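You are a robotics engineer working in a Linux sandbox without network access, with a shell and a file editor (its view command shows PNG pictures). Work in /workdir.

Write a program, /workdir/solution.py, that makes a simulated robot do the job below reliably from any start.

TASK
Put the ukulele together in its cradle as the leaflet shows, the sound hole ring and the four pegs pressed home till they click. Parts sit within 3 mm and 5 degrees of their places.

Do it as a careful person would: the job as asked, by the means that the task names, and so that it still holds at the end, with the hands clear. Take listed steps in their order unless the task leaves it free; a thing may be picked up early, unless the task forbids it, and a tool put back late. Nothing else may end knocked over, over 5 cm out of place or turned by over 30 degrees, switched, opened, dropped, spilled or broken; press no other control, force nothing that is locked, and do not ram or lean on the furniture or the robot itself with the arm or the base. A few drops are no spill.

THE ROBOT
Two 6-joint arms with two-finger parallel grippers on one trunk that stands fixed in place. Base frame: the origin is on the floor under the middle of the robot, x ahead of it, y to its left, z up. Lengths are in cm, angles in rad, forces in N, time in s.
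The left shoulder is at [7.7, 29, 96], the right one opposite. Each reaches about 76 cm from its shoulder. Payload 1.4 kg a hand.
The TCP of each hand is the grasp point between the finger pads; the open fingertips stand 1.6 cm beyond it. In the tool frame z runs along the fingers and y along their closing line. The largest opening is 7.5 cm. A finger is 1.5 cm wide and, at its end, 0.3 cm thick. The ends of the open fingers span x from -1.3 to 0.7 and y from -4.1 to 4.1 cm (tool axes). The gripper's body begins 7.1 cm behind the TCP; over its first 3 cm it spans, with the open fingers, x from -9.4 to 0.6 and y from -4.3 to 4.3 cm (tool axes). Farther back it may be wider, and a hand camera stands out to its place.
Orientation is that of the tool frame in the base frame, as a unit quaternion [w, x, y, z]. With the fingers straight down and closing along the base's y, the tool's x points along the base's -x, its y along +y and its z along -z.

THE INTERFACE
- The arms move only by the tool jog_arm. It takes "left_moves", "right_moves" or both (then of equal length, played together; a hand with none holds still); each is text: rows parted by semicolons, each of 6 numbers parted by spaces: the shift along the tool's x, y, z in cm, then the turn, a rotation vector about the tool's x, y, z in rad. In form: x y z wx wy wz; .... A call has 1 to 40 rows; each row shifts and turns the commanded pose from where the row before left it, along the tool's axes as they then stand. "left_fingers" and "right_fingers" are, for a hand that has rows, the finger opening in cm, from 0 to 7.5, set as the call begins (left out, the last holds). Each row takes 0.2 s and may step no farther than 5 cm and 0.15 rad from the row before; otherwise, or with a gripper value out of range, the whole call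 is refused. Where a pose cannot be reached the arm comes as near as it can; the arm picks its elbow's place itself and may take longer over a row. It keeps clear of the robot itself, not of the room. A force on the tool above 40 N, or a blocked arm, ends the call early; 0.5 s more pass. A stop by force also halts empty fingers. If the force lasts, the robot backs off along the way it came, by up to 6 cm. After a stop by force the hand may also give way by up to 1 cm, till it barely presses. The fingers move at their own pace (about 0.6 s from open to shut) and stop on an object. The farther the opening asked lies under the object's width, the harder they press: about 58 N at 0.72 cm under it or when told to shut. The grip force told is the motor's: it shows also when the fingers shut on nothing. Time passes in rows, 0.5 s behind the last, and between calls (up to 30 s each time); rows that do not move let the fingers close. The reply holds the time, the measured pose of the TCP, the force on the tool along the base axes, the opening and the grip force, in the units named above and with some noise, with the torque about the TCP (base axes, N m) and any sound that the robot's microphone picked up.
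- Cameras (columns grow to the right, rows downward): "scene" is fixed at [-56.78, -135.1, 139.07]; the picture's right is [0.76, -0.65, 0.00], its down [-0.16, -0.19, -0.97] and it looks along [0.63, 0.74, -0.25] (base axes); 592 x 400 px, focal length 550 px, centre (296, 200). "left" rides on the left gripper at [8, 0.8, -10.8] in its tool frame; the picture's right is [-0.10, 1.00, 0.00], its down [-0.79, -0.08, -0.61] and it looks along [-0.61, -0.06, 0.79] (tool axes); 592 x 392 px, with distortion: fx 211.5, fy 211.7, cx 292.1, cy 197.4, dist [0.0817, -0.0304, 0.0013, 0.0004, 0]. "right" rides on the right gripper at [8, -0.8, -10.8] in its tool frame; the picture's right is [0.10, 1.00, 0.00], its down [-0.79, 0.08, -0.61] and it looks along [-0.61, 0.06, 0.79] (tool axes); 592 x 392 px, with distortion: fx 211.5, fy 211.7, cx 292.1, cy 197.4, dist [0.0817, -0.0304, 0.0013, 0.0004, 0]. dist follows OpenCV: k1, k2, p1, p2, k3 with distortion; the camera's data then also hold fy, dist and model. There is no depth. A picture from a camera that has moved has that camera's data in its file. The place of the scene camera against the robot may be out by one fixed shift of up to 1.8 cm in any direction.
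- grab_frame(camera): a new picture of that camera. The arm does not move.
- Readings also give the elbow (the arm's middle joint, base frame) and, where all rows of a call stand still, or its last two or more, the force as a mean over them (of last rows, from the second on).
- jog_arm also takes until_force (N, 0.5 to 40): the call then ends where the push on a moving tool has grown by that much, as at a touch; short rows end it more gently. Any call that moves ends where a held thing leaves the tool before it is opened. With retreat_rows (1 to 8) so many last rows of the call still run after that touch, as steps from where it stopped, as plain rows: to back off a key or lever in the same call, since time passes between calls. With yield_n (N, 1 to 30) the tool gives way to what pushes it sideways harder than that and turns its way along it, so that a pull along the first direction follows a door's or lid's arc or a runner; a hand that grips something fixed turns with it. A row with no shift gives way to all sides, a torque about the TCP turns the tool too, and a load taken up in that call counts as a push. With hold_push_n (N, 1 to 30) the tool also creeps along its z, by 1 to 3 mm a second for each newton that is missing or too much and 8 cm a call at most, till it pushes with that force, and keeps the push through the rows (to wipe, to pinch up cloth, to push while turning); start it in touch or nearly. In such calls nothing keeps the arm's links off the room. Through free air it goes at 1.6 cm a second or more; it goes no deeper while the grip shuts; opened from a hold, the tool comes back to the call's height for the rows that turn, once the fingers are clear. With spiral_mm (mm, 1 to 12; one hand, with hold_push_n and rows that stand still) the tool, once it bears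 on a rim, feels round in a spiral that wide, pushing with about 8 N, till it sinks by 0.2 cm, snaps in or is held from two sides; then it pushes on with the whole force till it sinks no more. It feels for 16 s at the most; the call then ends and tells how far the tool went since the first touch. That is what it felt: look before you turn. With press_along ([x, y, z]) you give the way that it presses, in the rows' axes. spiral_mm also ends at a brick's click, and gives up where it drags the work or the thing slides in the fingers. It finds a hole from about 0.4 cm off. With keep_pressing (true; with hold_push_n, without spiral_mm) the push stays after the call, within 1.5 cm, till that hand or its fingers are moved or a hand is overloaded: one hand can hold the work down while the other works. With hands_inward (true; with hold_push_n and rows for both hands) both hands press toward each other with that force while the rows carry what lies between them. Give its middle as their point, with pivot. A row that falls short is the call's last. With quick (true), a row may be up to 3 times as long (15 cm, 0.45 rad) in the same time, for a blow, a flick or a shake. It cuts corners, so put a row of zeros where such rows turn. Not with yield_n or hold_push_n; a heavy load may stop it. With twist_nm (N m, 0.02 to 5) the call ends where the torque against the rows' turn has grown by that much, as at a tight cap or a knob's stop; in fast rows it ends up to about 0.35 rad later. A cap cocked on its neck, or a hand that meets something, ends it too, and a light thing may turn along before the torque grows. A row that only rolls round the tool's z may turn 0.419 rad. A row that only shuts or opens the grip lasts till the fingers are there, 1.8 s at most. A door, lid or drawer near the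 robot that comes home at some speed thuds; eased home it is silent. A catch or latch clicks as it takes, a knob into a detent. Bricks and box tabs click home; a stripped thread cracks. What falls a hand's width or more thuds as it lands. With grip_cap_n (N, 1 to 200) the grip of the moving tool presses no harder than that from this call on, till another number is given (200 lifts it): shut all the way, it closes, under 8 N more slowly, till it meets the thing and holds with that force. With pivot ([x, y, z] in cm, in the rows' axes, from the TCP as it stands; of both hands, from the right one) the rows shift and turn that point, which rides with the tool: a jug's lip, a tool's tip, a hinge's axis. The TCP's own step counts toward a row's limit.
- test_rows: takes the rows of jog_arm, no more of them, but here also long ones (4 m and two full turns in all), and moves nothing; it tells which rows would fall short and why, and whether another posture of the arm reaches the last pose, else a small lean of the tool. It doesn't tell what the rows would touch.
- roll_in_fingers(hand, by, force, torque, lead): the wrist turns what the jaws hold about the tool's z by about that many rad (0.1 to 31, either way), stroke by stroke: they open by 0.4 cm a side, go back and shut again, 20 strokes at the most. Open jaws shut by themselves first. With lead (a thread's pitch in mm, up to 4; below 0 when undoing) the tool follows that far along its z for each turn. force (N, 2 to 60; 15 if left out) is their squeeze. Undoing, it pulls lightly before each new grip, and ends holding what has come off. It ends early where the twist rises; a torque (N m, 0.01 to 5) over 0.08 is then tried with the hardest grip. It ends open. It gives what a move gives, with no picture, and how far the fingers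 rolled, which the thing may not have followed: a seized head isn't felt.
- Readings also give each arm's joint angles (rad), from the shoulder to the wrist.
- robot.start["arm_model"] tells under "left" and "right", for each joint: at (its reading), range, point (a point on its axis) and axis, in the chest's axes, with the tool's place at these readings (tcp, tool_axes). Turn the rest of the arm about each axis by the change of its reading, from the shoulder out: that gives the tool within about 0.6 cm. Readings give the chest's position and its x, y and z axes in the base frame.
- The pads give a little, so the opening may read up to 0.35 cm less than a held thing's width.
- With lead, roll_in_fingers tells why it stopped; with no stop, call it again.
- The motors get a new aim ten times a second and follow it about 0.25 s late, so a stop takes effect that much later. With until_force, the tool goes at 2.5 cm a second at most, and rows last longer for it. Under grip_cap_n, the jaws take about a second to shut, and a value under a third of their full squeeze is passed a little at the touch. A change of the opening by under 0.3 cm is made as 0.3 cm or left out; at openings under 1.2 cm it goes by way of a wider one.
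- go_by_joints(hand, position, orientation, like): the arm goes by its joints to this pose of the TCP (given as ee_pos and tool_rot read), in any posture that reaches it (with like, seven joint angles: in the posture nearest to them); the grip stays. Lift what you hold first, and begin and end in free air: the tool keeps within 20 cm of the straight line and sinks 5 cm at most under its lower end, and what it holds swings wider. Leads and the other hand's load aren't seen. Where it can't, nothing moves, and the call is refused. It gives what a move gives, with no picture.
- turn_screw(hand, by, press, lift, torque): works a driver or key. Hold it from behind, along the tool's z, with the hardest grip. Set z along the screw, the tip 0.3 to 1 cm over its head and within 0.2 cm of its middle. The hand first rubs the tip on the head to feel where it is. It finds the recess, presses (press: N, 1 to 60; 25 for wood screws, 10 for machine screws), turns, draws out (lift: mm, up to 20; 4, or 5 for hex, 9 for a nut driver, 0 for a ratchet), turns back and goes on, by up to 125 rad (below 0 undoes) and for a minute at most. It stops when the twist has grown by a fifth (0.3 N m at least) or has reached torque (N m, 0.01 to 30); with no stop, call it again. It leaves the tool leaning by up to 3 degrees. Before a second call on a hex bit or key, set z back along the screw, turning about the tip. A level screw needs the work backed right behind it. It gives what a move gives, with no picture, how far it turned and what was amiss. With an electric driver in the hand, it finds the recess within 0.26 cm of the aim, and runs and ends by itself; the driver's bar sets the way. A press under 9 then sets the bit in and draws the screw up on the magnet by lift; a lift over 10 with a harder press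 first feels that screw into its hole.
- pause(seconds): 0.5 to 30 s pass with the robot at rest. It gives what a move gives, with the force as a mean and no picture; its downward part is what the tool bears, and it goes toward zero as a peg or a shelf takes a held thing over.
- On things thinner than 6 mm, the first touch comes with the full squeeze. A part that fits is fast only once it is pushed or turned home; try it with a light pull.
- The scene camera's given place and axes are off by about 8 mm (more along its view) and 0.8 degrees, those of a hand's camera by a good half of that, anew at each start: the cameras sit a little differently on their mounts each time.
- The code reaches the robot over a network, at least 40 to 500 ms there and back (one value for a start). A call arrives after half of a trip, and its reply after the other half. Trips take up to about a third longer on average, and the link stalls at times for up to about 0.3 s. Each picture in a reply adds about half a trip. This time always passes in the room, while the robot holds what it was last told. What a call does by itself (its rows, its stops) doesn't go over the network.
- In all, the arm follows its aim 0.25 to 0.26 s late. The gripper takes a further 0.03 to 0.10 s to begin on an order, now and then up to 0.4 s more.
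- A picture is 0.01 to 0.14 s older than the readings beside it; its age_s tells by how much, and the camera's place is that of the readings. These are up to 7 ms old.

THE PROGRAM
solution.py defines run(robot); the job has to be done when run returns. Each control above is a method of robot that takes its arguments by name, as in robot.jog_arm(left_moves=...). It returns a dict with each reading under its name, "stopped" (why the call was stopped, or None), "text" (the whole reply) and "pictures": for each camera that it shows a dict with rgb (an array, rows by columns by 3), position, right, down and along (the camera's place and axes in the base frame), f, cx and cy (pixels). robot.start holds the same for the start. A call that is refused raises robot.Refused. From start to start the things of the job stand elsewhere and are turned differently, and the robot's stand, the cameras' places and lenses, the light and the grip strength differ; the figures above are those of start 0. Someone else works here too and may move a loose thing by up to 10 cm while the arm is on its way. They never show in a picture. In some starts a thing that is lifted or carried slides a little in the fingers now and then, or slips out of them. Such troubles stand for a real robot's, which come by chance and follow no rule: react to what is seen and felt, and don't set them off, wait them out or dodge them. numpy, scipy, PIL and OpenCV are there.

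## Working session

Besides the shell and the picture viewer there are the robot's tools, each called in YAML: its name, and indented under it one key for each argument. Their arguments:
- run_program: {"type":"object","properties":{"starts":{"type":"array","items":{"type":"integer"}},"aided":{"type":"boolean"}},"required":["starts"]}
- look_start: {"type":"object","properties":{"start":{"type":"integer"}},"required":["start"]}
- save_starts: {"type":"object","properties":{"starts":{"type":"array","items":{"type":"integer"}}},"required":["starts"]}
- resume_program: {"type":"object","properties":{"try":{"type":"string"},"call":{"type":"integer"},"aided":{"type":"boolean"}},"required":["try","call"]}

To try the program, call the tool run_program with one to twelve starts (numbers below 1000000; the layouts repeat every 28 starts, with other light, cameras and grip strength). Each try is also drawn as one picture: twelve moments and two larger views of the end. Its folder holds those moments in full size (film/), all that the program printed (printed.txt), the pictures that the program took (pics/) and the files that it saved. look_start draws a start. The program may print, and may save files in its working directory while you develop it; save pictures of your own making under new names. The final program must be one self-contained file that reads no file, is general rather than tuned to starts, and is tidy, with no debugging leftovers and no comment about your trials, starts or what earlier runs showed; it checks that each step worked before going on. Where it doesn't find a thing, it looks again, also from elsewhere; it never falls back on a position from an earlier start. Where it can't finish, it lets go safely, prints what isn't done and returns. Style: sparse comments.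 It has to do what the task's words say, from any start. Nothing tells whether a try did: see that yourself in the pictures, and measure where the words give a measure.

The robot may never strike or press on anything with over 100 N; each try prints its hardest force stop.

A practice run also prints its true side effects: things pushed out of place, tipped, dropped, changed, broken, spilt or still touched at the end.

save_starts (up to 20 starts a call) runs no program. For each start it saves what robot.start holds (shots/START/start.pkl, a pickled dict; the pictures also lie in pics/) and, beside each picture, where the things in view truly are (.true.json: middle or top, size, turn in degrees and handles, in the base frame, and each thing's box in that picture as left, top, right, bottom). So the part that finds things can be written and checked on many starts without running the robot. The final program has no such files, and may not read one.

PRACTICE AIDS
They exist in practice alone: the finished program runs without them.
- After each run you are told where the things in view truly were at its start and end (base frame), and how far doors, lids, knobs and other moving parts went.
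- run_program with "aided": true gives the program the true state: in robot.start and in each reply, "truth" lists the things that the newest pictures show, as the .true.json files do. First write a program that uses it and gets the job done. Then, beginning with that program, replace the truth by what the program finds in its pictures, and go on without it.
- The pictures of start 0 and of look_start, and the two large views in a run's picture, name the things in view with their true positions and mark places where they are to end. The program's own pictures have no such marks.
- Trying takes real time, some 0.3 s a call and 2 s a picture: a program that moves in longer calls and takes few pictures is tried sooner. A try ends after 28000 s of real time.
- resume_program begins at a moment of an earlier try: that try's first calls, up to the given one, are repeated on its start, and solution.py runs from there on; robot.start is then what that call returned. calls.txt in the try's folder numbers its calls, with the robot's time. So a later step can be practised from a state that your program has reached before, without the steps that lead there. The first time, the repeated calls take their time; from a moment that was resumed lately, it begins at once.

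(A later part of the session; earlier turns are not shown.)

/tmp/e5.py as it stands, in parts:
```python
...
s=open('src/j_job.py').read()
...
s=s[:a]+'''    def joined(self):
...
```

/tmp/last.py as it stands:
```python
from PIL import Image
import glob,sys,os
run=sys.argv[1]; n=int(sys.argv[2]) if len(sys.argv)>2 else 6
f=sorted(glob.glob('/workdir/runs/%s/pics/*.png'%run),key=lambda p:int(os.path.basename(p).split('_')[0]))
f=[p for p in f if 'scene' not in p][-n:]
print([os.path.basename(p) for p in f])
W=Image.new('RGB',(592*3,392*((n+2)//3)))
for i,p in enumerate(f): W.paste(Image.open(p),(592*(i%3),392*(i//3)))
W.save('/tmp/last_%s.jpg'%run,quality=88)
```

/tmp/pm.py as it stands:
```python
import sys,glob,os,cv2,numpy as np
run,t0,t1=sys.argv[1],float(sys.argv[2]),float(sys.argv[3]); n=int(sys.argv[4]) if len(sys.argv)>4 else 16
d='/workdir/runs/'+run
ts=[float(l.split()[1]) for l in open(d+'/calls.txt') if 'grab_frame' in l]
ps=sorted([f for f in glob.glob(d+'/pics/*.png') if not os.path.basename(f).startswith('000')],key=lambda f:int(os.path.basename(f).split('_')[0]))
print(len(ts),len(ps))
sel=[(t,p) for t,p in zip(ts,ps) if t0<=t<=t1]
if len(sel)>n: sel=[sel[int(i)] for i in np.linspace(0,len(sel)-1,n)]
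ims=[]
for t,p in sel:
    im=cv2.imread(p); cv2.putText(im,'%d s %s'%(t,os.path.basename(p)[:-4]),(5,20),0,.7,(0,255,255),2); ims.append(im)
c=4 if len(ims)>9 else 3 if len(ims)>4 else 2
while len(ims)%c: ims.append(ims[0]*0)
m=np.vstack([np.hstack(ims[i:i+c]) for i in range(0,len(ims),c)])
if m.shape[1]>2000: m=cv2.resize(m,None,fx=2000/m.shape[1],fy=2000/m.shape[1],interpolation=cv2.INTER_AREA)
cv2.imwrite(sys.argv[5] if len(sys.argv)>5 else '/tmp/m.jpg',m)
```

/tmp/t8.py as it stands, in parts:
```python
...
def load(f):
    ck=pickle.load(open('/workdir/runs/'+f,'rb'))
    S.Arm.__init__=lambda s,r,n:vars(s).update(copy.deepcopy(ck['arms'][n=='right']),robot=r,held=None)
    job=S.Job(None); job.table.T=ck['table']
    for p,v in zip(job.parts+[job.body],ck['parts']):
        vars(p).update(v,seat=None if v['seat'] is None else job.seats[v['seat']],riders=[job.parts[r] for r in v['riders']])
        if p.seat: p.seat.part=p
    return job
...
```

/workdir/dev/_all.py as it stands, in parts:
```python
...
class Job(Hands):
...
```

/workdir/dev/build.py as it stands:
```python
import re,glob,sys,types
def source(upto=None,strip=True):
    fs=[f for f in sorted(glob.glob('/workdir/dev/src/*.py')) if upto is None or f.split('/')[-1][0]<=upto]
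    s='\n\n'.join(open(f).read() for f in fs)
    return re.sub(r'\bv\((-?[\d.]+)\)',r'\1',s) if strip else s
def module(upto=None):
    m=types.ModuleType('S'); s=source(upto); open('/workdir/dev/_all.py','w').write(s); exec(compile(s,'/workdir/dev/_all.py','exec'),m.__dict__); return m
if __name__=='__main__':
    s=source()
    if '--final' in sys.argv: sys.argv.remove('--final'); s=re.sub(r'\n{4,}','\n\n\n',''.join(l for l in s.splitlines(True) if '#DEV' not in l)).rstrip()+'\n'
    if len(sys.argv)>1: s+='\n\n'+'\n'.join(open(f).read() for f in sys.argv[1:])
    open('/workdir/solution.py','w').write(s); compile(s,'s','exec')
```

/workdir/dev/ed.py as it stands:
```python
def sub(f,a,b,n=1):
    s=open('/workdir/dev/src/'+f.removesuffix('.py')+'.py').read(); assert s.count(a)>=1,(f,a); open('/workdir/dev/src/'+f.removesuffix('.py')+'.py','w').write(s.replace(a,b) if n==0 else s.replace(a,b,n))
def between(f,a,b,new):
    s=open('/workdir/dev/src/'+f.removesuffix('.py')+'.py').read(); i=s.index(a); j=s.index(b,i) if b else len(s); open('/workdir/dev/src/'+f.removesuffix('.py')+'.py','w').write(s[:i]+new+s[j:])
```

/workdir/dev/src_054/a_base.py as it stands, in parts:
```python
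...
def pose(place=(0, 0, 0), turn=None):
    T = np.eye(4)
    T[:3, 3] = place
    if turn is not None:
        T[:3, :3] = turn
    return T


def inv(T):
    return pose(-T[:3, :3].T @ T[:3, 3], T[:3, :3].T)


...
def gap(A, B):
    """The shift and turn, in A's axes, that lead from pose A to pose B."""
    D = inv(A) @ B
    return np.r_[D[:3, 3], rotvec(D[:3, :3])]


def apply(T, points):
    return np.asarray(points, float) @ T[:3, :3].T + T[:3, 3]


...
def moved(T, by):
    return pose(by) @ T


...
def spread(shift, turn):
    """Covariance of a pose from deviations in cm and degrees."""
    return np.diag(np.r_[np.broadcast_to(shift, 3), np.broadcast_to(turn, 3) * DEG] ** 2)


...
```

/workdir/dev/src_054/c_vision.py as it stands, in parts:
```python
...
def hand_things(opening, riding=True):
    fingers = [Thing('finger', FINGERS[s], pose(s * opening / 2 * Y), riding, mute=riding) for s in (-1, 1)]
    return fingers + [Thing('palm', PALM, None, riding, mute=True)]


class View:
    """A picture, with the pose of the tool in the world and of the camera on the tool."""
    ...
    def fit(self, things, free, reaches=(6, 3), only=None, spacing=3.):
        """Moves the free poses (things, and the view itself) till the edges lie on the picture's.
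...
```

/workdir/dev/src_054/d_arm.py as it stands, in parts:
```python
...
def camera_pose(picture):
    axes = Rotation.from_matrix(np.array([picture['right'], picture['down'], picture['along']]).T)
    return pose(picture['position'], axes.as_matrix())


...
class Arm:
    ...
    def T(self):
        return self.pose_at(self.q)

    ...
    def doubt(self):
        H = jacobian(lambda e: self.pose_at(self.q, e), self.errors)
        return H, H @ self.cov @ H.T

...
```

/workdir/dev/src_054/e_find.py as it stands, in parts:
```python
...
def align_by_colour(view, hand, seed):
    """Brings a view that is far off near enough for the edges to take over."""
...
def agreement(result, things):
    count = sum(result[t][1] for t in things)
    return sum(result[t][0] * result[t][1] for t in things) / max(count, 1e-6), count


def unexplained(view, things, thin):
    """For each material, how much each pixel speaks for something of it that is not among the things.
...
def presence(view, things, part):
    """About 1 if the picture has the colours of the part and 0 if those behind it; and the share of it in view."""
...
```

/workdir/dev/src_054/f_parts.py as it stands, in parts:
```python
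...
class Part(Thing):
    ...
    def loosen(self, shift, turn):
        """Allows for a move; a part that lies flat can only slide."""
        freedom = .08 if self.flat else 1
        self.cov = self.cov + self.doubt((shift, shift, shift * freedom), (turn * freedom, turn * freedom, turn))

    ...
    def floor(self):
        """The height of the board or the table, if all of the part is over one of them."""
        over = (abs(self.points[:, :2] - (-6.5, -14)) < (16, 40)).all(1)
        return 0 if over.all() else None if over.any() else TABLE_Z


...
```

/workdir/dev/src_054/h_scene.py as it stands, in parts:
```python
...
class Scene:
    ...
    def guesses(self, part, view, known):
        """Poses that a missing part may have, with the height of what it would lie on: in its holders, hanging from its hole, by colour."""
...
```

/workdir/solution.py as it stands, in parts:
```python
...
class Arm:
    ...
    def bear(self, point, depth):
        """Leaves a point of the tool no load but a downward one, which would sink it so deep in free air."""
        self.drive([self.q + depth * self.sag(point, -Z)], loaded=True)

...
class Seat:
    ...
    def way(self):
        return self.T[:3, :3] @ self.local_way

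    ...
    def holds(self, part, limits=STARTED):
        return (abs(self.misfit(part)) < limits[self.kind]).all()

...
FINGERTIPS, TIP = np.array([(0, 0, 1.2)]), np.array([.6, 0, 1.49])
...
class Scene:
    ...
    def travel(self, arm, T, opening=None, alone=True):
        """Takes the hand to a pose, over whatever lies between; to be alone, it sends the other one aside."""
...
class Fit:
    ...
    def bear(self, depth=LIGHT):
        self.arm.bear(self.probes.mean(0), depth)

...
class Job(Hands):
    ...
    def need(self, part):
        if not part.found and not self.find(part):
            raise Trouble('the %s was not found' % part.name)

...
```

```bash
cd /workdir/dev; export PYTHONPATH=.:/tmp:$PYTHONPATH; grep -n "class View" -A22 src/c_vision.py | head -40; grep -n "def __init__" -A16 src/d_arm.py | head -40; sed -n '/^class Seat/,$p' src/f_parts.py | head -60; grep -n grab ../runs/055_start1049/calls.txt | awk '$2>1290 && $2<1420{printf "%s ",$2}'; ls ../runs/055_start1049/pics | grep png | sort -n | awk -F_ '$1>985 && $1<1040' | tr '\n' ' '; python /tmp/pm.py 055_start1049 1305 1400 16 /tmp/b.jpg
```

```text
41:class View:
42-    """A picture, with the pose of the tool in the world and of the camera on the tool."""
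43-
44-    def __init__(self, picture, T, mount):
45-        self.rgb = picture['rgb'].astype(np.float32)
46-        self.f = np.array([picture['f'], picture.get('fy', picture['f'])])
47-        self.centre = np.array([picture['cx'], picture['cy']])
48-        self.dist = picture.get('dist', np.zeros(5))
49-        self.T, self.mount, self.cov, self.cost = T, mount, None, unlikeness(self.rgb)
50-
51-    def move_to(self, T):
52-        self.T = T
53-
54-    def frame(self, thing):
55-        """From the thing's axes to the camera's."""
56-        return inv(self.mount if thing.riding else self.T @ self.mount) @ thing.T
57-
58-    def range_of(self, thing):
59-        """Distance to the nearest point of a thing that is in the picture."""
60-        p = apply(self.frame(thing), thing.shape.points)
61-        return norm(p[(p[:, 2] > 1) & self.within(p[:, :2] / np.maximum(p[:, 2:], 1))]).min(initial=999)
62-
63-    def pixels(self, u):
76:    def __init__(self, robot, name):
77-        self.robot, self.name, self.side = robot, name, SIDES[name]
78-        self.errors = np.r_[-59, -13, -74.9, np.zeros(19)]
79-        self.cov = np.diag(np.r_[10, 10, .6, .02, .02, .02, .07, .05, .05, [.1] * 3, [.008] * 3, .001, PLAY] ** 2)
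80-        self.swivel = self.slack = 0
81-        self.read(robot.start)
82-        self.aim, self.lead, self.held, self.heard = self.q, np.zeros(6), None, ''
83-        self.exit, self.mismatches, self.partner = None, 0, None
84-        self.mount = inv(forward(self.side, self.q - BACKLASH * self.slack * SWIVEL)) @ camera_pose(robot.start['pictures'][name])
85-
86-    def read(self, reply):
87-        self.time, self.opening = reply['time_s'], reply[self.name + '_opening']
88-        self.force = reply[self.name + '_finger_force'] #DEV
89-        q = np.delete(reply[self.name + '_joint angles'], 2)
90-        J = jacobian(lambda q: pose(forward(self.side, q)[:3, 3]), q)[:3]
91-        q += J.T @ np.linalg.solve(J @ J.T + 200 * np.eye(3), reply[self.name + '_ee_pos'] - forward(self.side, q)[:3, 3])
92-        self.slack = np.clip(self.slack - (q[0] - self.swivel) / max(BACKLASH + self.errors[15], .0005), -1, 1)
class Seat:
    """Where a part belongs on its carrier. It goes in along `way` and engages `entry` cm before it is home.
    `probes` are the points of the part that have to meet. `felt` tells that it was felt or heard to go home."""

    def __init__(self, kind, carrier, T, entry, probes, way=-Z):
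        self.kind, self.carrier, self.local, self.entry = kind, carrier, T, entry
        self.probes, self.local_way = np.array(probes, float), way
        self.part, self.felt, self.presses = None, False, 0

    @property
    def T(self):
        return self.carrier.T @ self.local

    @property
    def way(self):
        return self.T[:3, :3] @ self.local_way

    def turn_of(self, T):
        """Of the ways round that the part may sit, the nearest to a pose."""
        return min(SYMMETRIES.get(self.kind, [np.eye(4)]), key=lambda turn: norm(gap(self.T @ turn, T)[3:]))

    def misfit(self, part):
        """How far a part's middle is off its place along the seat's axes, and by how many degrees it is turned."""
        angles = gap(self.T @ self.turn_of(part.T), part.T)[3:] * (1, 1, self.kind != 'ring')
        return np.r_[apply(inv(self.T), part.place) - part.middle, norm(angles) / DEG]

    def holds(self, part, limits=STARTED):
        return (abs(self.misfit(part)) < limits[self.kind]).all()

    def hanging(self, peg):
        """The pose of a peg that sits in this hole as deep as it seems to, drooping a little."""
        left = -self.misfit(peg)[0]
        droop = np.interp(left, (2.2, 2.85, 3.3), (1, 5, 9)) * DEG
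        return self.T @ turned_about(-3.8 * X, rot(-droop * Y)) @ pose(-left * X) @ self.turn_of(peg.T)


def seats_of(body, neck, bridge):
    """In the leaflet's order."""
    seats = [Seat('neck', body, pose((0, -12, TOP)), NECK_DEPTH, [(0, 0, -NECK_DEPTH), (0, 1.5, -NECK_DEPTH)]),
             Seat('fretboard', neck, pose(), .52, [(0, y, 0) for y in NECK_PINS]),
             Seat('nut', neck, pose((0, np.mean(GROOVE), -.32)), .84, [(-1.8, 0, 0), (1.8, 0, 0)]),
             Seat('ring', body, pose((0, SOUND_HOLE_Y, TOP)), .78, [(0, 0, -.78)]),
             Seat('bridge', body, pose((0, BRIDGE_PIN[1], TOP)), .52, [(-BRIDGE_PIN[0], 0, 0), (BRIDGE_PIN[0], 0, 0)]),
             Seat('saddle', bridge, pose((0, -.51, .3)), .5, [(-2.2, 0, 0), (2.2, 0, 0)])]
    for k in (0, 2, 1, 3):
        T = pose((0, PEG_HOLES[k], PEG_HOLE_Z)) @ HALF_TURNS[k % 2] @ pose((4.38 - HEAD_HALF) * X)
        seats.append(Seat('peg', neck, T, 4.38, [(0, 0, 0)], X))
    return seats


class Grasps:
    """Poses of the tool in a part's axes, with the part's width between the pads, a cost, the part's axis that
    points up, and whether the grasp serves to fit the part. The hand may approach askew, with a wider span:
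    the closing fingers then turn a light part in line."""

    def __init__(self, kind):
        self.rows = []
        getattr(self, kind)()
        self.T, self.approach, self.width, self.span, self.cost, self.up, self.final = map(np.array, zip(*self.rows))

1290.5 1293.9 1305.3 1316.9 1328.4 1333.0 1336.9 1341.0 1344.4 1349.7 1355.2 1359.5 1363.6 1385.7 1387.8 1410.8 1413.7 988_left.png 991_right.png 994_left.png 996_left.png 998_left.png 1000_left.png 1002_left.png 1004_left.png 1006_left.png 1008_left.png 1010_left.png 1013_left.png 1015_left.png 1036_left.png 1038_left.png 156 156
```

View /tmp/b.jpg

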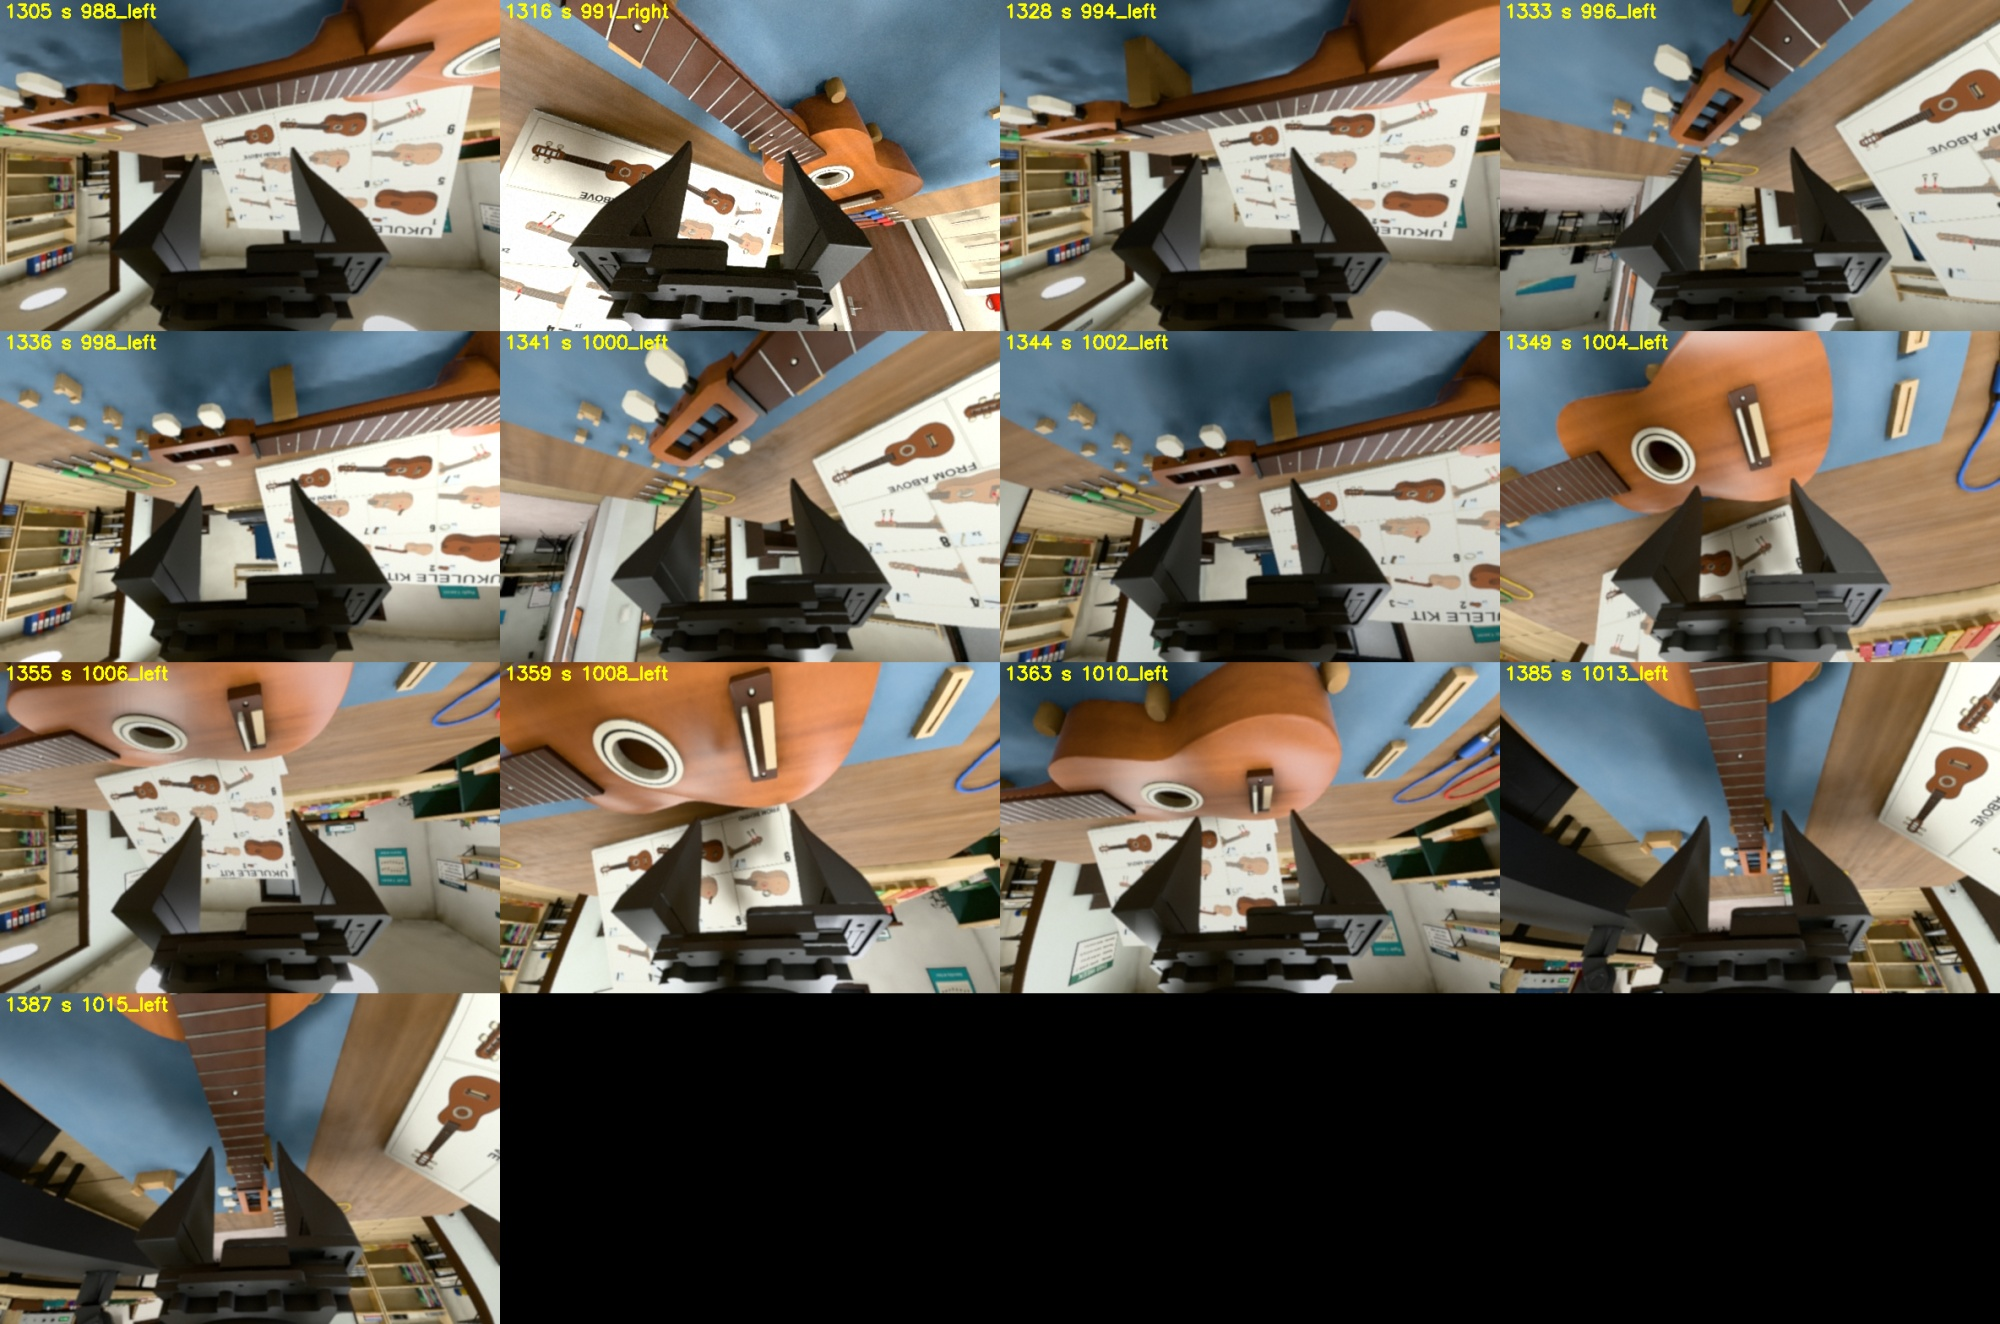

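```bash
cd /workdir/dev; export PYTHONPATH=.:/tmp:$PYTHONPATH; cat > /tmp/t31.py <<'E'
import json,sys,pickle,numpy as np,build,cv2,types
from PIL import Image
S=build.module(); S.log=lambda *a:None
start=pickle.load(open('/workdir/shots/0/start.pkl','rb'))
job=S.Job(types.SimpleNamespace(start=start))
run,name,body=sys.argv[1],sys.argv[2],eval(sys.argv[3])
pic=json.load(open('/workdir/runs/%s/pics/%s.json'%(run,name))); pic['rgb']=np.array(Image.open('/workdir/runs/%s/pics/%s.png'%(run,name)).convert('RGB'))
arm=job.arms['right' in name]
view=S.View(pic,np.eye(4),np.eye(4)); fingers=S.hand_things(7.5,False); mounts=[]
for x in (-.4,.4):
  for z in (-1.3,0,1.3):
    view.T,view.cov=arm.mount@S.pose((0,x,z)),S.spread(.5,.25)
    mounts.append((S.agreement(view.fit(fingers,[view],(16,10,6,3,2)),fingers)[0],view.T))
view.mount=max(mounts,key=lambda m:m[0])[1]; hand=S.hand_things(7.5); view.opening=7.5
T0=S.moved(S.camera_pose(pic)@S.inv(arm.mount),(-body[0],-body[1],-74.9)); best=(0,)
for seed in range(6):
    view.T,view.cov=T0,S.spread(1.2,3)
    if seed%2: S.align_by_colour(view,hand,seed)
    view.cov=S.spread(1.5,3); view.fit(job.fixtures+hand,[view],(24,16,10)); view.cov=S.spread(1,2)
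    a=S.agreement(view.fit(job.fixtures+hand,[view],(10,6,3)),job.fixtures)[0]
    if a>best[0]: best=a,view.T
view.T=best[1]; print(name,'aligned',round(best[0],2),np.round(S.gap(T0,view.T)*(1,1,1,57,57,57),1))
part=job.neck; known=job.fixtures+hand
for gs in job.guesses(part,view,known):
    for part.T,floor in gs:
        level=part.floor(); T=part.T
        part.flat,part.cov=floor is None,part.doubt(.03,.3); part.loosen(*((.1,1) if floor is None else (.6,3)))
        share,count=view.fit(known+[part],[part],(4,2) if floor is None else (10,6,3,2),[part],2)[part]
        there,shown=S.presence(view,known+[part],part)
        print('  ',name,floor,level,np.round(S.apply(T,part.middle),1),round(np.degrees(np.arctan2(T[1,0],T[0,0]))),'->',np.round(part.place,1),'share %.2f n %d there %.2f shown %.2f'%(share,count,there,shown))
ev=S.unexplained(view,known,False)
cv2.imwrite('/tmp/ev_%s.jpg'%name,np.hstack([pic['rgb'][...,::-1],cv2.cvtColor(np.uint8(np.clip(ev[S.WOOD]*32+128,0,255)),cv2.COLOR_GRAY2BGR)]))
E
for n in 036_right 058_right 063_right 032_left; do (timeout 100 python /tmp/t31.py 055_start1036 $n "(63,13)" > /tmp/o_$n.txt 2>&1 &) ; done; sleep 25; cat /tmp/o_0*.txt; python -c "
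import cv2,numpy as np,glob
cv2.imwrite('/tmp/a.jpg',np.vstack([cv2.imread(f) for f in sorted(glob.glob('/tmp/ev_0*.jpg'))]))"
```

```text
032_left aligned 0.76 [0.7 0.9 0.3 0.  1.8 1.1]
   032_left None 0 [-16.5 -32.2   2.3] 0 -> [-16.7 -32.2   2.3] share 0.05 n 418 there -0.04 shown 0.71
   032_left 0 None [-22.9 -33.2   1.4] 6 -> [-22.8 -33.9   0.8] share 0.87 n 361 there 1.00 shown 0.33
   032_left 0 None [-23.4 -28.1   1.4] -171 -> [-23.3 -27.    2.2] share 0.43 n 308 there 0.81 shown 0.36
   032_left 0 None [-23.3 -29.2   1.4] 6 -> [-23.1 -29.4   1.6] share 0.53 n 358 there 0.89 shown 0.28
   032_left 0 None [ 25.2 -25.9   1.4] 84 -> [ 25.  -26.1   1.4] share 0.40 n 174 there 0.47 shown 1.00
   032_left -0.9 None [-22.5 -36.8   0.5] 6 -> [-22.6 -36.    0.4] share 0.69 n 325 there 0.96 shown 0.50
   032_left -0.9 None [-22.9 -34.4   0.5] 6 -> [-22.8 -33.9   0.8] share 0.87 n 364 there 1.01 shown 0.33
   032_left -0.9 None [-23.4 -29.7   0.5] -171 -> [-23.4 -29.4   1.4] share 0.44 n 311 there 0.85 shown 0.38
   032_left -0.9 -0.9 [ 26.9 -29.2   0.5] 63 -> [ 26.7 -28.3   0.1] share 0.39 n 148 there 0.16 shown 0.99
036_right aligned 0.59 [ 0.2 -0.1  0.  -0.9  2.1 -1. ]
   036_right None 0 [-16.5 -32.2   2.3] 0 -> [-16.6 -32.2   2.3] share 0.03 n 476 there -0.07 shown 0.85
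   036_right 0 None [-23.4 -34.7   1.4] 9 -> [-23.  -34.    1.1] share 0.52 n 788 there 1.07 shown 1.00
   036_right 0 None [-22.5 -33.2   1.4] 3 -> [-23.  -33.5   1. ] share 0.52 n 763 there 1.08 shown 1.00
   036_right 0 None [-23.4 -32.3   1.4] 9 -> [-24.  -33.    2.1] share 0.46 n 829 there 1.01 shown 1.00
   036_right 0 None [-23.6 -24.8   1.4] 180 -> [-23.2 -25.    0.9] share 0.23 n 558 there 0.70 shown 1.00
   036_right -0.9 None [-22.6 -35.1   0.5] 9 -> [-22.8 -34.    0.9] share 0.63 n 766 there 1.09 shown 1.00
   036_right -0.9 None [-22.1 -31.6   0.5] 6 -> [-23.2 -31.9   1.2] share 0.40 n 755 there 1.00 shown 1.00
   036_right -0.9 None [-21.7 -34.8   0.5] 3 -> [-22.8 -34.    0.9] share 0.63 n 768 there 1.09 shown 1.00
   036_right -0.9 None [-22.4 -31.6   0.5] 180 -> [-22.5 -31.9   0.5] share 0.32 n 634 there 0.87 shown 1.00
058_right aligned 0.54 [ 0.2 -0.1  0.  -1.3  1.9 -0.6]
   058_right None 0 [-16.5 -32.2   2.3] 0 -> [-16.4 -32.2   2.3] share 0.02 n 588 there -0.10 shown 0.93
   058_right 0 None [-22.9 -33.6   1.4] 6 -> [-22.9 -34.    0.8] share 0.70 n 708 there 1.11 shown 0.95
   058_right 0 None [-23.3 -36.    1.4] 6 -> [-23.3 -35.7   1.6] share 0.45 n 712 there 0.94 shown 0.90
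   058_right 0 None [-23.3 -31.2   1.4] 6 -> [-23.3 -31.8   1.4] share 0.41 n 730 there 0.96 shown 0.99
   058_right 0 None [-23.1 -33.2   1.4] -177 -> [-23.3 -33.4   1.2] share 0.33 n 601 there 0.83 shown 0.91
   058_right -0.9 None [-23.  -34.3   0.5] 9 -> [-22.9 -34.    0.8] share 0.71 n 714 there 1.11 shown 0.95
   058_right -0.9 None [-22.9 -32.    0.5] 6 -> [-22.7 -32.5   0.5] share 0.48 n 607 there 1.00 shown 0.98
   058_right -0.9 None [-22.6 -36.7   0.5] 9 -> [-23.2 -35.7   1.4] share 0.45 n 707 there 0.94 shown 0.90
   058_right -0.9 None [-23.5 -24.8   0.5] -177 -> [-24.1 -24.4   0.5] share 0.22 n 512 there 0.89 shown 1.00
063_right aligned 0.57 [ 0.  -0.3 -0.  -1.   2.1 -0.6]
   063_right None 0 [-16.5 -32.2   2.3] 0 -> [-16.4 -32.2   2.3] share 0.01 n 710 there -0.14 shown 0.93
   063_right 0 None [-22.9 -34.4   1.4] 6 -> [-22.9 -34.    0.9] share 0.67 n 567 there 1.00 shown 0.77
   063_right 0 None [-22.9 -32.    1.4] 6 -> [-23.1 -32.8   1.3] share 0.47 n 582 there 0.92 shown 0.81
   063_right 0 None [-22.9 -36.8   1.4] 6 -> [-22.6 -36.6   0.5] share 0.44 n 499 there 0.85 shown 0.72
   063_right 0 None [-23.9 -23.6   1.4] -177 -> [-23.8 -24.1   1.7] share 0.30 n 692 there 0.70 shown 1.00
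   063_right -0.9 None [-22.9 -34.    0.5] 6 -> [-22.9 -34.    0.9] share 0.68 n 566 there 1.00 shown 0.77
   063_right -0.9 None [-22.9 -31.6   0.5] 6 -> [-23.1 -32.7   1.3] share 0.42 n 567 there 0.91 shown 0.82
   063_right -0.9 None [-22.5 -36.4   0.5] 6 -> [-22.7 -36.    0.6] share 0.47 n 519 there 0.87 shown 0.73
   063_right -0.9 None [-22.7 -33.2   0.5] -174 -> [-23.2 -33.2   1.2] share 0.32 n 626 there 0.76 shown 0.71
```

View /tmp/a.jpg

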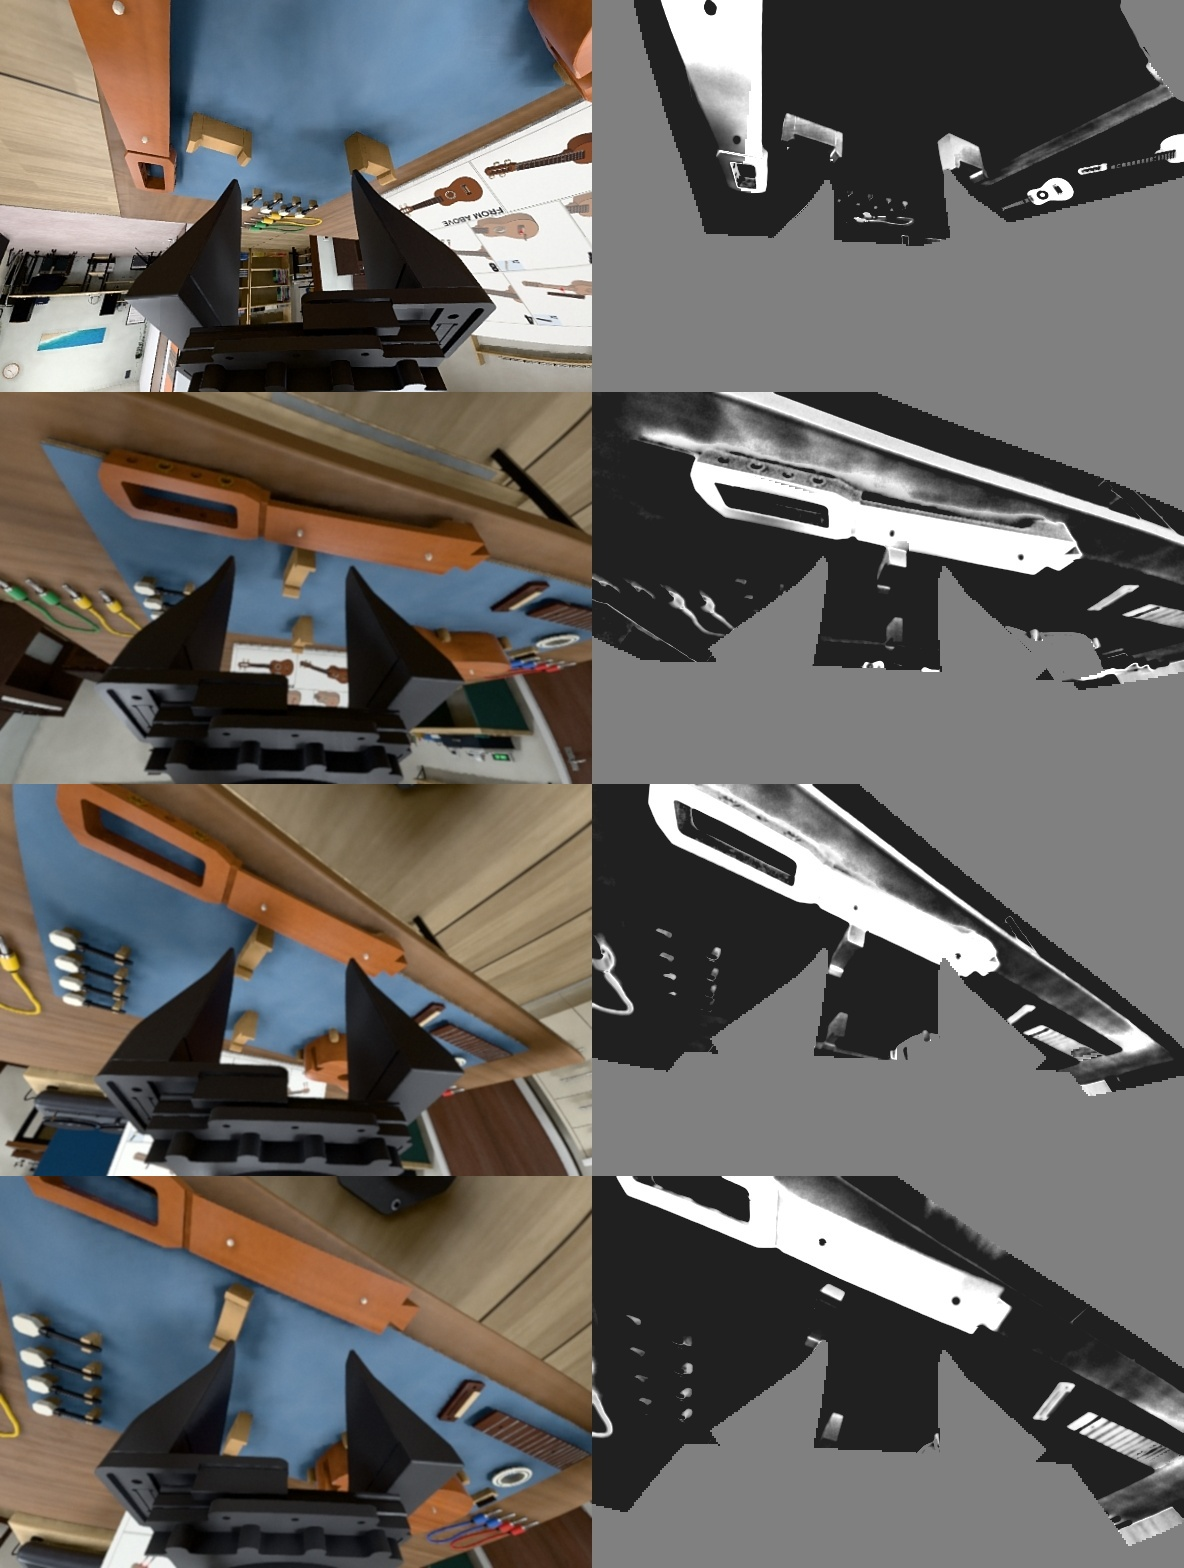

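```bash
cd /workdir/dev; export PYTHONPATH=.:/tmp:$PYTHONPATH; cp ../runs/055_start1052/solution.py /workdir/dev/final_055.py; python - <<'E'
from ed import sub
sub('h_scene',"if score > least and again or score > .72 and plain:","if score > least and again or score > (.6 if part is self.neck else .72) and plain:")
sub('h_scene',"""            if suspect is not None:
                part.not_at.append(suspect)""","""            if suspect is not None and part is not self.neck:
                part.not_at.append(suspect)""")
sub('j_job',"""                if part.last_seen is not None:
                    self.need(part)""","""                if part.last_seen is not None or part.name in ('neck', 'fretboard'):
                    self.need(part)""")
sub('f_parts',"""# How far a part may seem off its place, along the seat's axes and in degrees: to be home, and to be on its way there.
HOME = dict(fretboard=(.4, .45, .22, 3), nut=(.16, .3, .2, 10), bridge=(.35, .35, .22, 4), saddle=(.35, .3, .2, 8))
""","""# How far a part may seem off its place, along the seat's axes and in degrees: to be home, to have stayed so, to be on its way.
HOME = dict(fretboard=(.4, .45, .22, 3), nut=(.16, .3, .2, 10), bridge=(.35, .35, .22, 4), saddle=(.35, .3, .2, 8))
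STAYED = dict(HOME, fretboard=(.7, .7, .55, 8))  # once on its pins, it cannot shift by just a little
""")
sub('j_job',"if seen and seat.holds(part, HOME):","if seen and seat.holds(part, STAYED if part.seat else HOME):")
sub('d_arm',"self.exit, self.mismatches, self.partner = None, 0, None","self.exit, self.mismatches, self.balks, self.partner = None, 0, 0, None")
sub('i_hands',"""        part.cov, part.not_at, part.handled, arm.exit = part.doubt(.04, 1.5), [], True, 3 * Z""","""        part.cov, part.not_at, part.handled, arm.exit, arm.balks = part.doubt(.04, 1.5), [], True, 3 * Z, 0""")
sub('i_hands',"""        part = arm.held
        self.travel(arm, moved(spot @ inv(part.T), 2 * Z))
""",'''        """After two failures it comes from higher up, and lets go wherever the part comes to bear."""
        part, wary = arm.held, arm.balks > 1
        arm.balks += 1
        self.travel(arm, moved(spot @ inv(part.T), (8 if wary else 2) * Z))
''')
sub('i_hands',"if early and apply(arm.T, FINGERTIPS[0])[2] > 1.5:","if early and not wary and apply(arm.T, FINGERTIPS[0])[2] > 1.5:")
E
python build.py --final; diff final_055.py ../solution.py; cp ../solution.py final_056.py
echo "{'all':dict(also=('body',),troubles=12)}" > cfg.txt; python build.py run_a.py
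nohup bash -c 'while [ $(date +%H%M) -lt 1350 ]; do sleep 3; done; for d in /workdir/runs/056_*; do touch $d/STOP; done' >/dev/null 2>&1 &
```

```text
626c626
<         self.exit, self.mismatches, self.partner = None, 0, None
---
>         self.exit, self.mismatches, self.balks, self.partner = None, 0, 0, None
1043c1043
< # How far a part may seem off its place, along the seat's axes and in degrees: to be home, and to be on its way there.
---
> # How far a part may seem off its place, along the seat's axes and in degrees: to be home, to have stayed so, to be on its way.
1044a1045
> STAYED = dict(HOME, fretboard=(.7, .7, .55, 8))  # once on its pins, it cannot shift by just a little
1703c1704
<             if score > least and again or score > .72 and plain:
---
>             if score > least and again or score > (.6 if part is self.neck else .72) and plain:
1706c1707
<             if suspect is not None:
---
>             if suspect is not None and part is not self.neck:
1843c1844
<         part.cov, part.not_at, part.handled, arm.exit = part.doubt(.04, 1.5), [], True, 3 * Z
---
>         part.cov, part.not_at, part.handled, arm.exit, arm.balks = part.doubt(.04, 1.5), [], True, 3 * Z, 0
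1863,1864c1864,1867
<         part = arm.held
<         self.travel(arm, moved(spot @ inv(part.T), 2 * Z))
---
>         """After two failures it comes from higher up, and lets go wherever the part comes to bear."""
>         part, wary = arm.held, arm.balks > 1
>         arm.balks += 1
>         self.travel(arm, moved(spot @ inv(part.T), (8 if wary else 2) * Z))
1870c1873
<         if early and apply(arm.T, FINGERTIPS[0])[2] > 1.5:
---
>         if early and not wary and apply(arm.T, FINGERTIPS[0])[2] > 1.5:
2288c2291
<                 if part.last_seen is not None:
---
>                 if part.last_seen is not None or part.name in ('neck', 'fretboard'):
2413c2416
<             if seen and seat.holds(part, HOME):
---
>             if seen and seat.holds(part, STAYED if part.seat else HOME):
```

run_program:
  starts: [1036,1049]
  aided: true

```text
start 1036: the program ran to its end; ended at 1607 s after 1235 calls; force stops 0; side effects: none; picture: runs/056_start1036/film.png
truly, at the start (base frame, cm): ukulele neck middle [40.1, -21.1, 75.7], turned -84.0 degrees; ukulele fretboard middle [45.0, 25.0, 76.0], turned -90.0 degrees; ebony string nut middle [59.5, 33.5, 76.2], turned -90.0 degrees; ukulele bridge middle [44.6, 10.2, 75.4], turned -71.0 degrees; bridge saddle middle [69.3, 28.1, 75.4], turned 99.0 degrees; sound hole ring middle [52.5, 31.2, 75.4], turned -17.0 degrees; friction peg middle [56.3, -35.0, 76.5], turned 0.0 degrees; friction peg middle [60.5, -35.0, 76.5], turned 0.0 degrees; friction peg middle [64.7, -35.0, 76.5], turned 0.0 degrees; friction peg middle [68.9, -35.0, 76.5], turned 0.0 degrees
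truly, at the end (base frame, cm): ukulele neck middle [63.5, -12.8, 78.7], turned -91.0 degrees; ukulele fretboard middle [63.6, -5.9, 80.8], turned -91.0 degrees; ebony string nut middle [63.4, -16.7, 80.8], turned -91.0 degrees; ukulele bridge middle [64.1, 18.5, 81.0], turned -91.0 degrees; bridge saddle middle [64.1, 18.0, 81.4], turned 89.0 degrees; sound hole ring middle [64.0, 9.8, 80.3], turned 148.0 degrees; friction peg middle [61.7, -19.6, 79.6], turned -91.0 degrees; friction peg middle [61.7, -23.8, 79.6], turned -91.0 degrees; friction peg middle [65.0, -21.8, 79.6], turned 89.0 degrees
truly, parts that move: teal box left front ear turns from 90 (shut) to 0 (open) degrees: -0 at the start, -0 to -0 on the way, -0 at the end; teal box inner wall turns from 90 (shut) to 0 (open) degrees: 0 at the start, 0 to 0 on the way, 0 at the end; teal box front wall turns from 90 (shut) to 0 (open) degrees: -0 at the start, -0 to -0 on the way, -0 at the end
The ukulele is put together.

start 1049: the program ran to its end; ended at 1559 s after 1122 calls; force stops 0; side effects: none; picture: runs/056_start1049/film.png
truly, at the start (base frame, cm): ukulele neck middle [40.6, -7.2, 76.2], turned -27.0 degrees; ukulele fretboard middle [30.0, 35.0, 76.0], turned -90.0 degrees; ebony string nut middle [44.5, 43.5, 76.2], turned -90.0 degrees; ukulele bridge middle [26.7, 18.5, 75.4], turned 11.0 degrees; bridge saddle middle [49.8, 41.2, 75.4], turned 61.0 degrees; sound hole ring middle [37.7, 41.2, 75.4], turned 74.0 degrees; friction peg middle [41.3, -25.0, 76.5], turned 0.0 degrees; friction peg middle [45.5, -25.0, 76.5], turned 0.0 degrees; friction peg middle [49.7, -25.0, 76.5], turned 0.0 degrees; friction peg middle [53.9, -25.0, 76.5], turned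 0.0 degrees; ukulele body middle [48.0, 23.0, 78.0], turned -90.0 degrees; ukulele work board middle [41.5, 9.0, 76.9], turned -90.0 degrees; green patch plug middle [50.5, -43.6, 74.7], turned -90.0 degrees; yellow patch plug middle [50.5, -39.4, 74.7], turned -90.0 degrees; green patch plug middle [50.5, -47.8, 74.7], turned -90.0 degrees; yellow patch plug middle [50.5, -35.2, 74.7], turned -90.0 degrees
truly, at the end (base frame, cm): ukulele neck middle [47.8, -2.8, 78.7], turned -91.0 degrees; ukulele fretboard middle [47.9, 4.0, 80.8], turned -91.0 degrees; ebony string nut middle [47.7, -6.7, 80.8], turned -91.0 degrees; ukulele bridge middle [48.6, 28.5, 81.0], turned -92.0 degrees; bridge saddle middle [48.5, 28.0, 81.4], turned 88.0 degrees; sound hole ring middle [48.3, 19.8, 80.3], turned 107.0 degrees; friction peg middle [46.0, -9.6, 79.6], turned -91.0 degrees; friction peg middle [45.9, -13.8, 79.6], turned -91.0 degrees; friction peg middle [49.3, -11.8, 79.6], turned 89.0 degrees; friction peg middle [49.2, -16.0, 79.6], turned 89.0 degrees; green patch plug middle [50.5, -43.6, 74.7], turned -90.0 degrees; yellow patch plug middle [50.5, -39.4, 74.7], turned -90.0 degrees; green patch plug middle [50.5, -47.8, 74.7], turned -90.0 degrees; ukulele body middle [48.4, 23.3, 78.0], turned -92.0 degrees; yellow patch plug middle [50.5, -35.2, 74.7], turned -90.0 degrees; blue patch plug middle [50.5, 53.2, 74.7], turned -90.0 degrees
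Held up at 384 s: the left arm was stopped: stopped in row 5 (left hand): the held thing left the tool; the commanded pose is now the measured one
The ukulele is put together.
```

```bash
cd /workdir/dev; export PYTHONPATH=.:/tmp:$PYTHONPATH; pkill -f "while \[ " ; python build.py --final; cmp ../solution.py final_056.py && echo same; python /tmp/unused.py; cd ..; python -c "import solution; print('import ok')"; grep -c "DEV\|cfg.txt\|truth\|pickle\|open(" solution.py; tail -12 solution.py; grep "FOUND neck\|find neck" runs/056_start1036/log.txt | cut -c1-120 | head -5; grep -h "CONFIRM fretboard" runs/056_start1049/log.txt | cut -c1-170; python /tmp/last.py 056_start1036 6; python /tmp/last.py 055_start1039 6
```

```text
same
unused def run 2540
unused local candidates 929 {'total'}
attr unread []
165
import ok
0
            self.park(arm)


def run(robot):
    job = Job(robot)
    for phase in (job.assemble, lambda: job.attempt(job.finish), lambda: job.attempt(job.rest, tries=3)):
        try:
            phase()
        except Trouble as trouble:
            print('Gave up:', trouble)
    missing = [seat.kind for seat in job.seats if not seat.part]
    print('Not fitted: ' + ', '.join(missing) if missing else 'The ukulele is put together.')
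find neck 0.67 [-22.74 -33.98   0.51]
FOUND neck True [-22.74 -33.98   0.51]
CONFIRM fretboard 0.95 0.61 [ 0.49  0.26 -0.83] 13.45 [-0.17  0.18 -0.06  1.32] [-0.27 -1.22 -0.42] T[45.3, 3.4, 80.8] y-94.0 t0 T[46.5, 22.6, 78.0] y-93.0 t0
CONFIRM fretboard 0.29 0.50 [ 0.86 -0.24 -0.45] 13.74 [-0.19  0.17 -0.02  0.97] [-0.13 -0.90 -0.34] T[45.3, 3.4, 80.8] y-94.0 t0 T[46.5, 22.6, 78.0] y-93.0 t0
CONFIRM fretboard 0.67 0.45 [ 0.57  0.34 -0.75] 13.76 [-0.34  0.07  0.05  1.46] [-0.45  0.01 -1.39] T[45.3, 3.4, 80.8] y-94.0 t0 T[46.5, 22.6, 78.0] y-93.0 t0
CONFIRM fretboard 0.69 0.75 [ 0.82  0.42 -0.39] 15.74 [-0.51 -0.10  0.30  3.21] [-1.24  2.29 -1.88] T[45.3, 3.4, 80.8] y-94.0 t0 T[46.5, 22.6, 78.0] y-93.0 t0
CONFIRM fretboard 0.92 0.60 [ 0.26  0.48 -0.84] 13.61 [-0.07  0.10 -0.04  0.42] [-0.22  0.25  0.27] T[45.3, 3.3, 80.8] y-93.0 t0 T[46.4, 22.6, 78.0] y-93.0 t0
CONFIRM fretboard 0.71 0.68 [ 0.91  0.20 -0.38] 17.88 [-0.09  0.06  0.05  0.80] [-0.35  0.67  0.26] T[45.3, 3.3, 80.8] y-93.0 t0 T[46.4, 22.6, 78.0] y-93.0 t0
CONFIRM fretboard 0.71 0.64 [ 0.15  0.55 -0.82] 14.79 [-0.04  0.19 -0.01  0.57] [-0.10  0.46 -0.32] T[45.1, 3.3, 80.8] y-94.0 t0 T[46.5, 22.5, 78.0] y-94.0 t0
CONFIRM fretboard 0.85 0.60 [ 0.83 -0.25 -0.50] 13.39 [-0.07  0.08  0.08  0.86] [-0.33 -0.69 -0.40] T[45.1, 3.3, 80.8] y-94.0 t0 T[46.5, 22.5, 78.0] y-94.0 t0
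['1197_left.png', '1202_left.png', '1221_right.png', '1288_left.png', '1289_right.png', '1294_right.png']
['1172_left.png', '1177_left.png', '1192_right.png', '1250_left.png', '1251_right.png', '1255_right.png']
```

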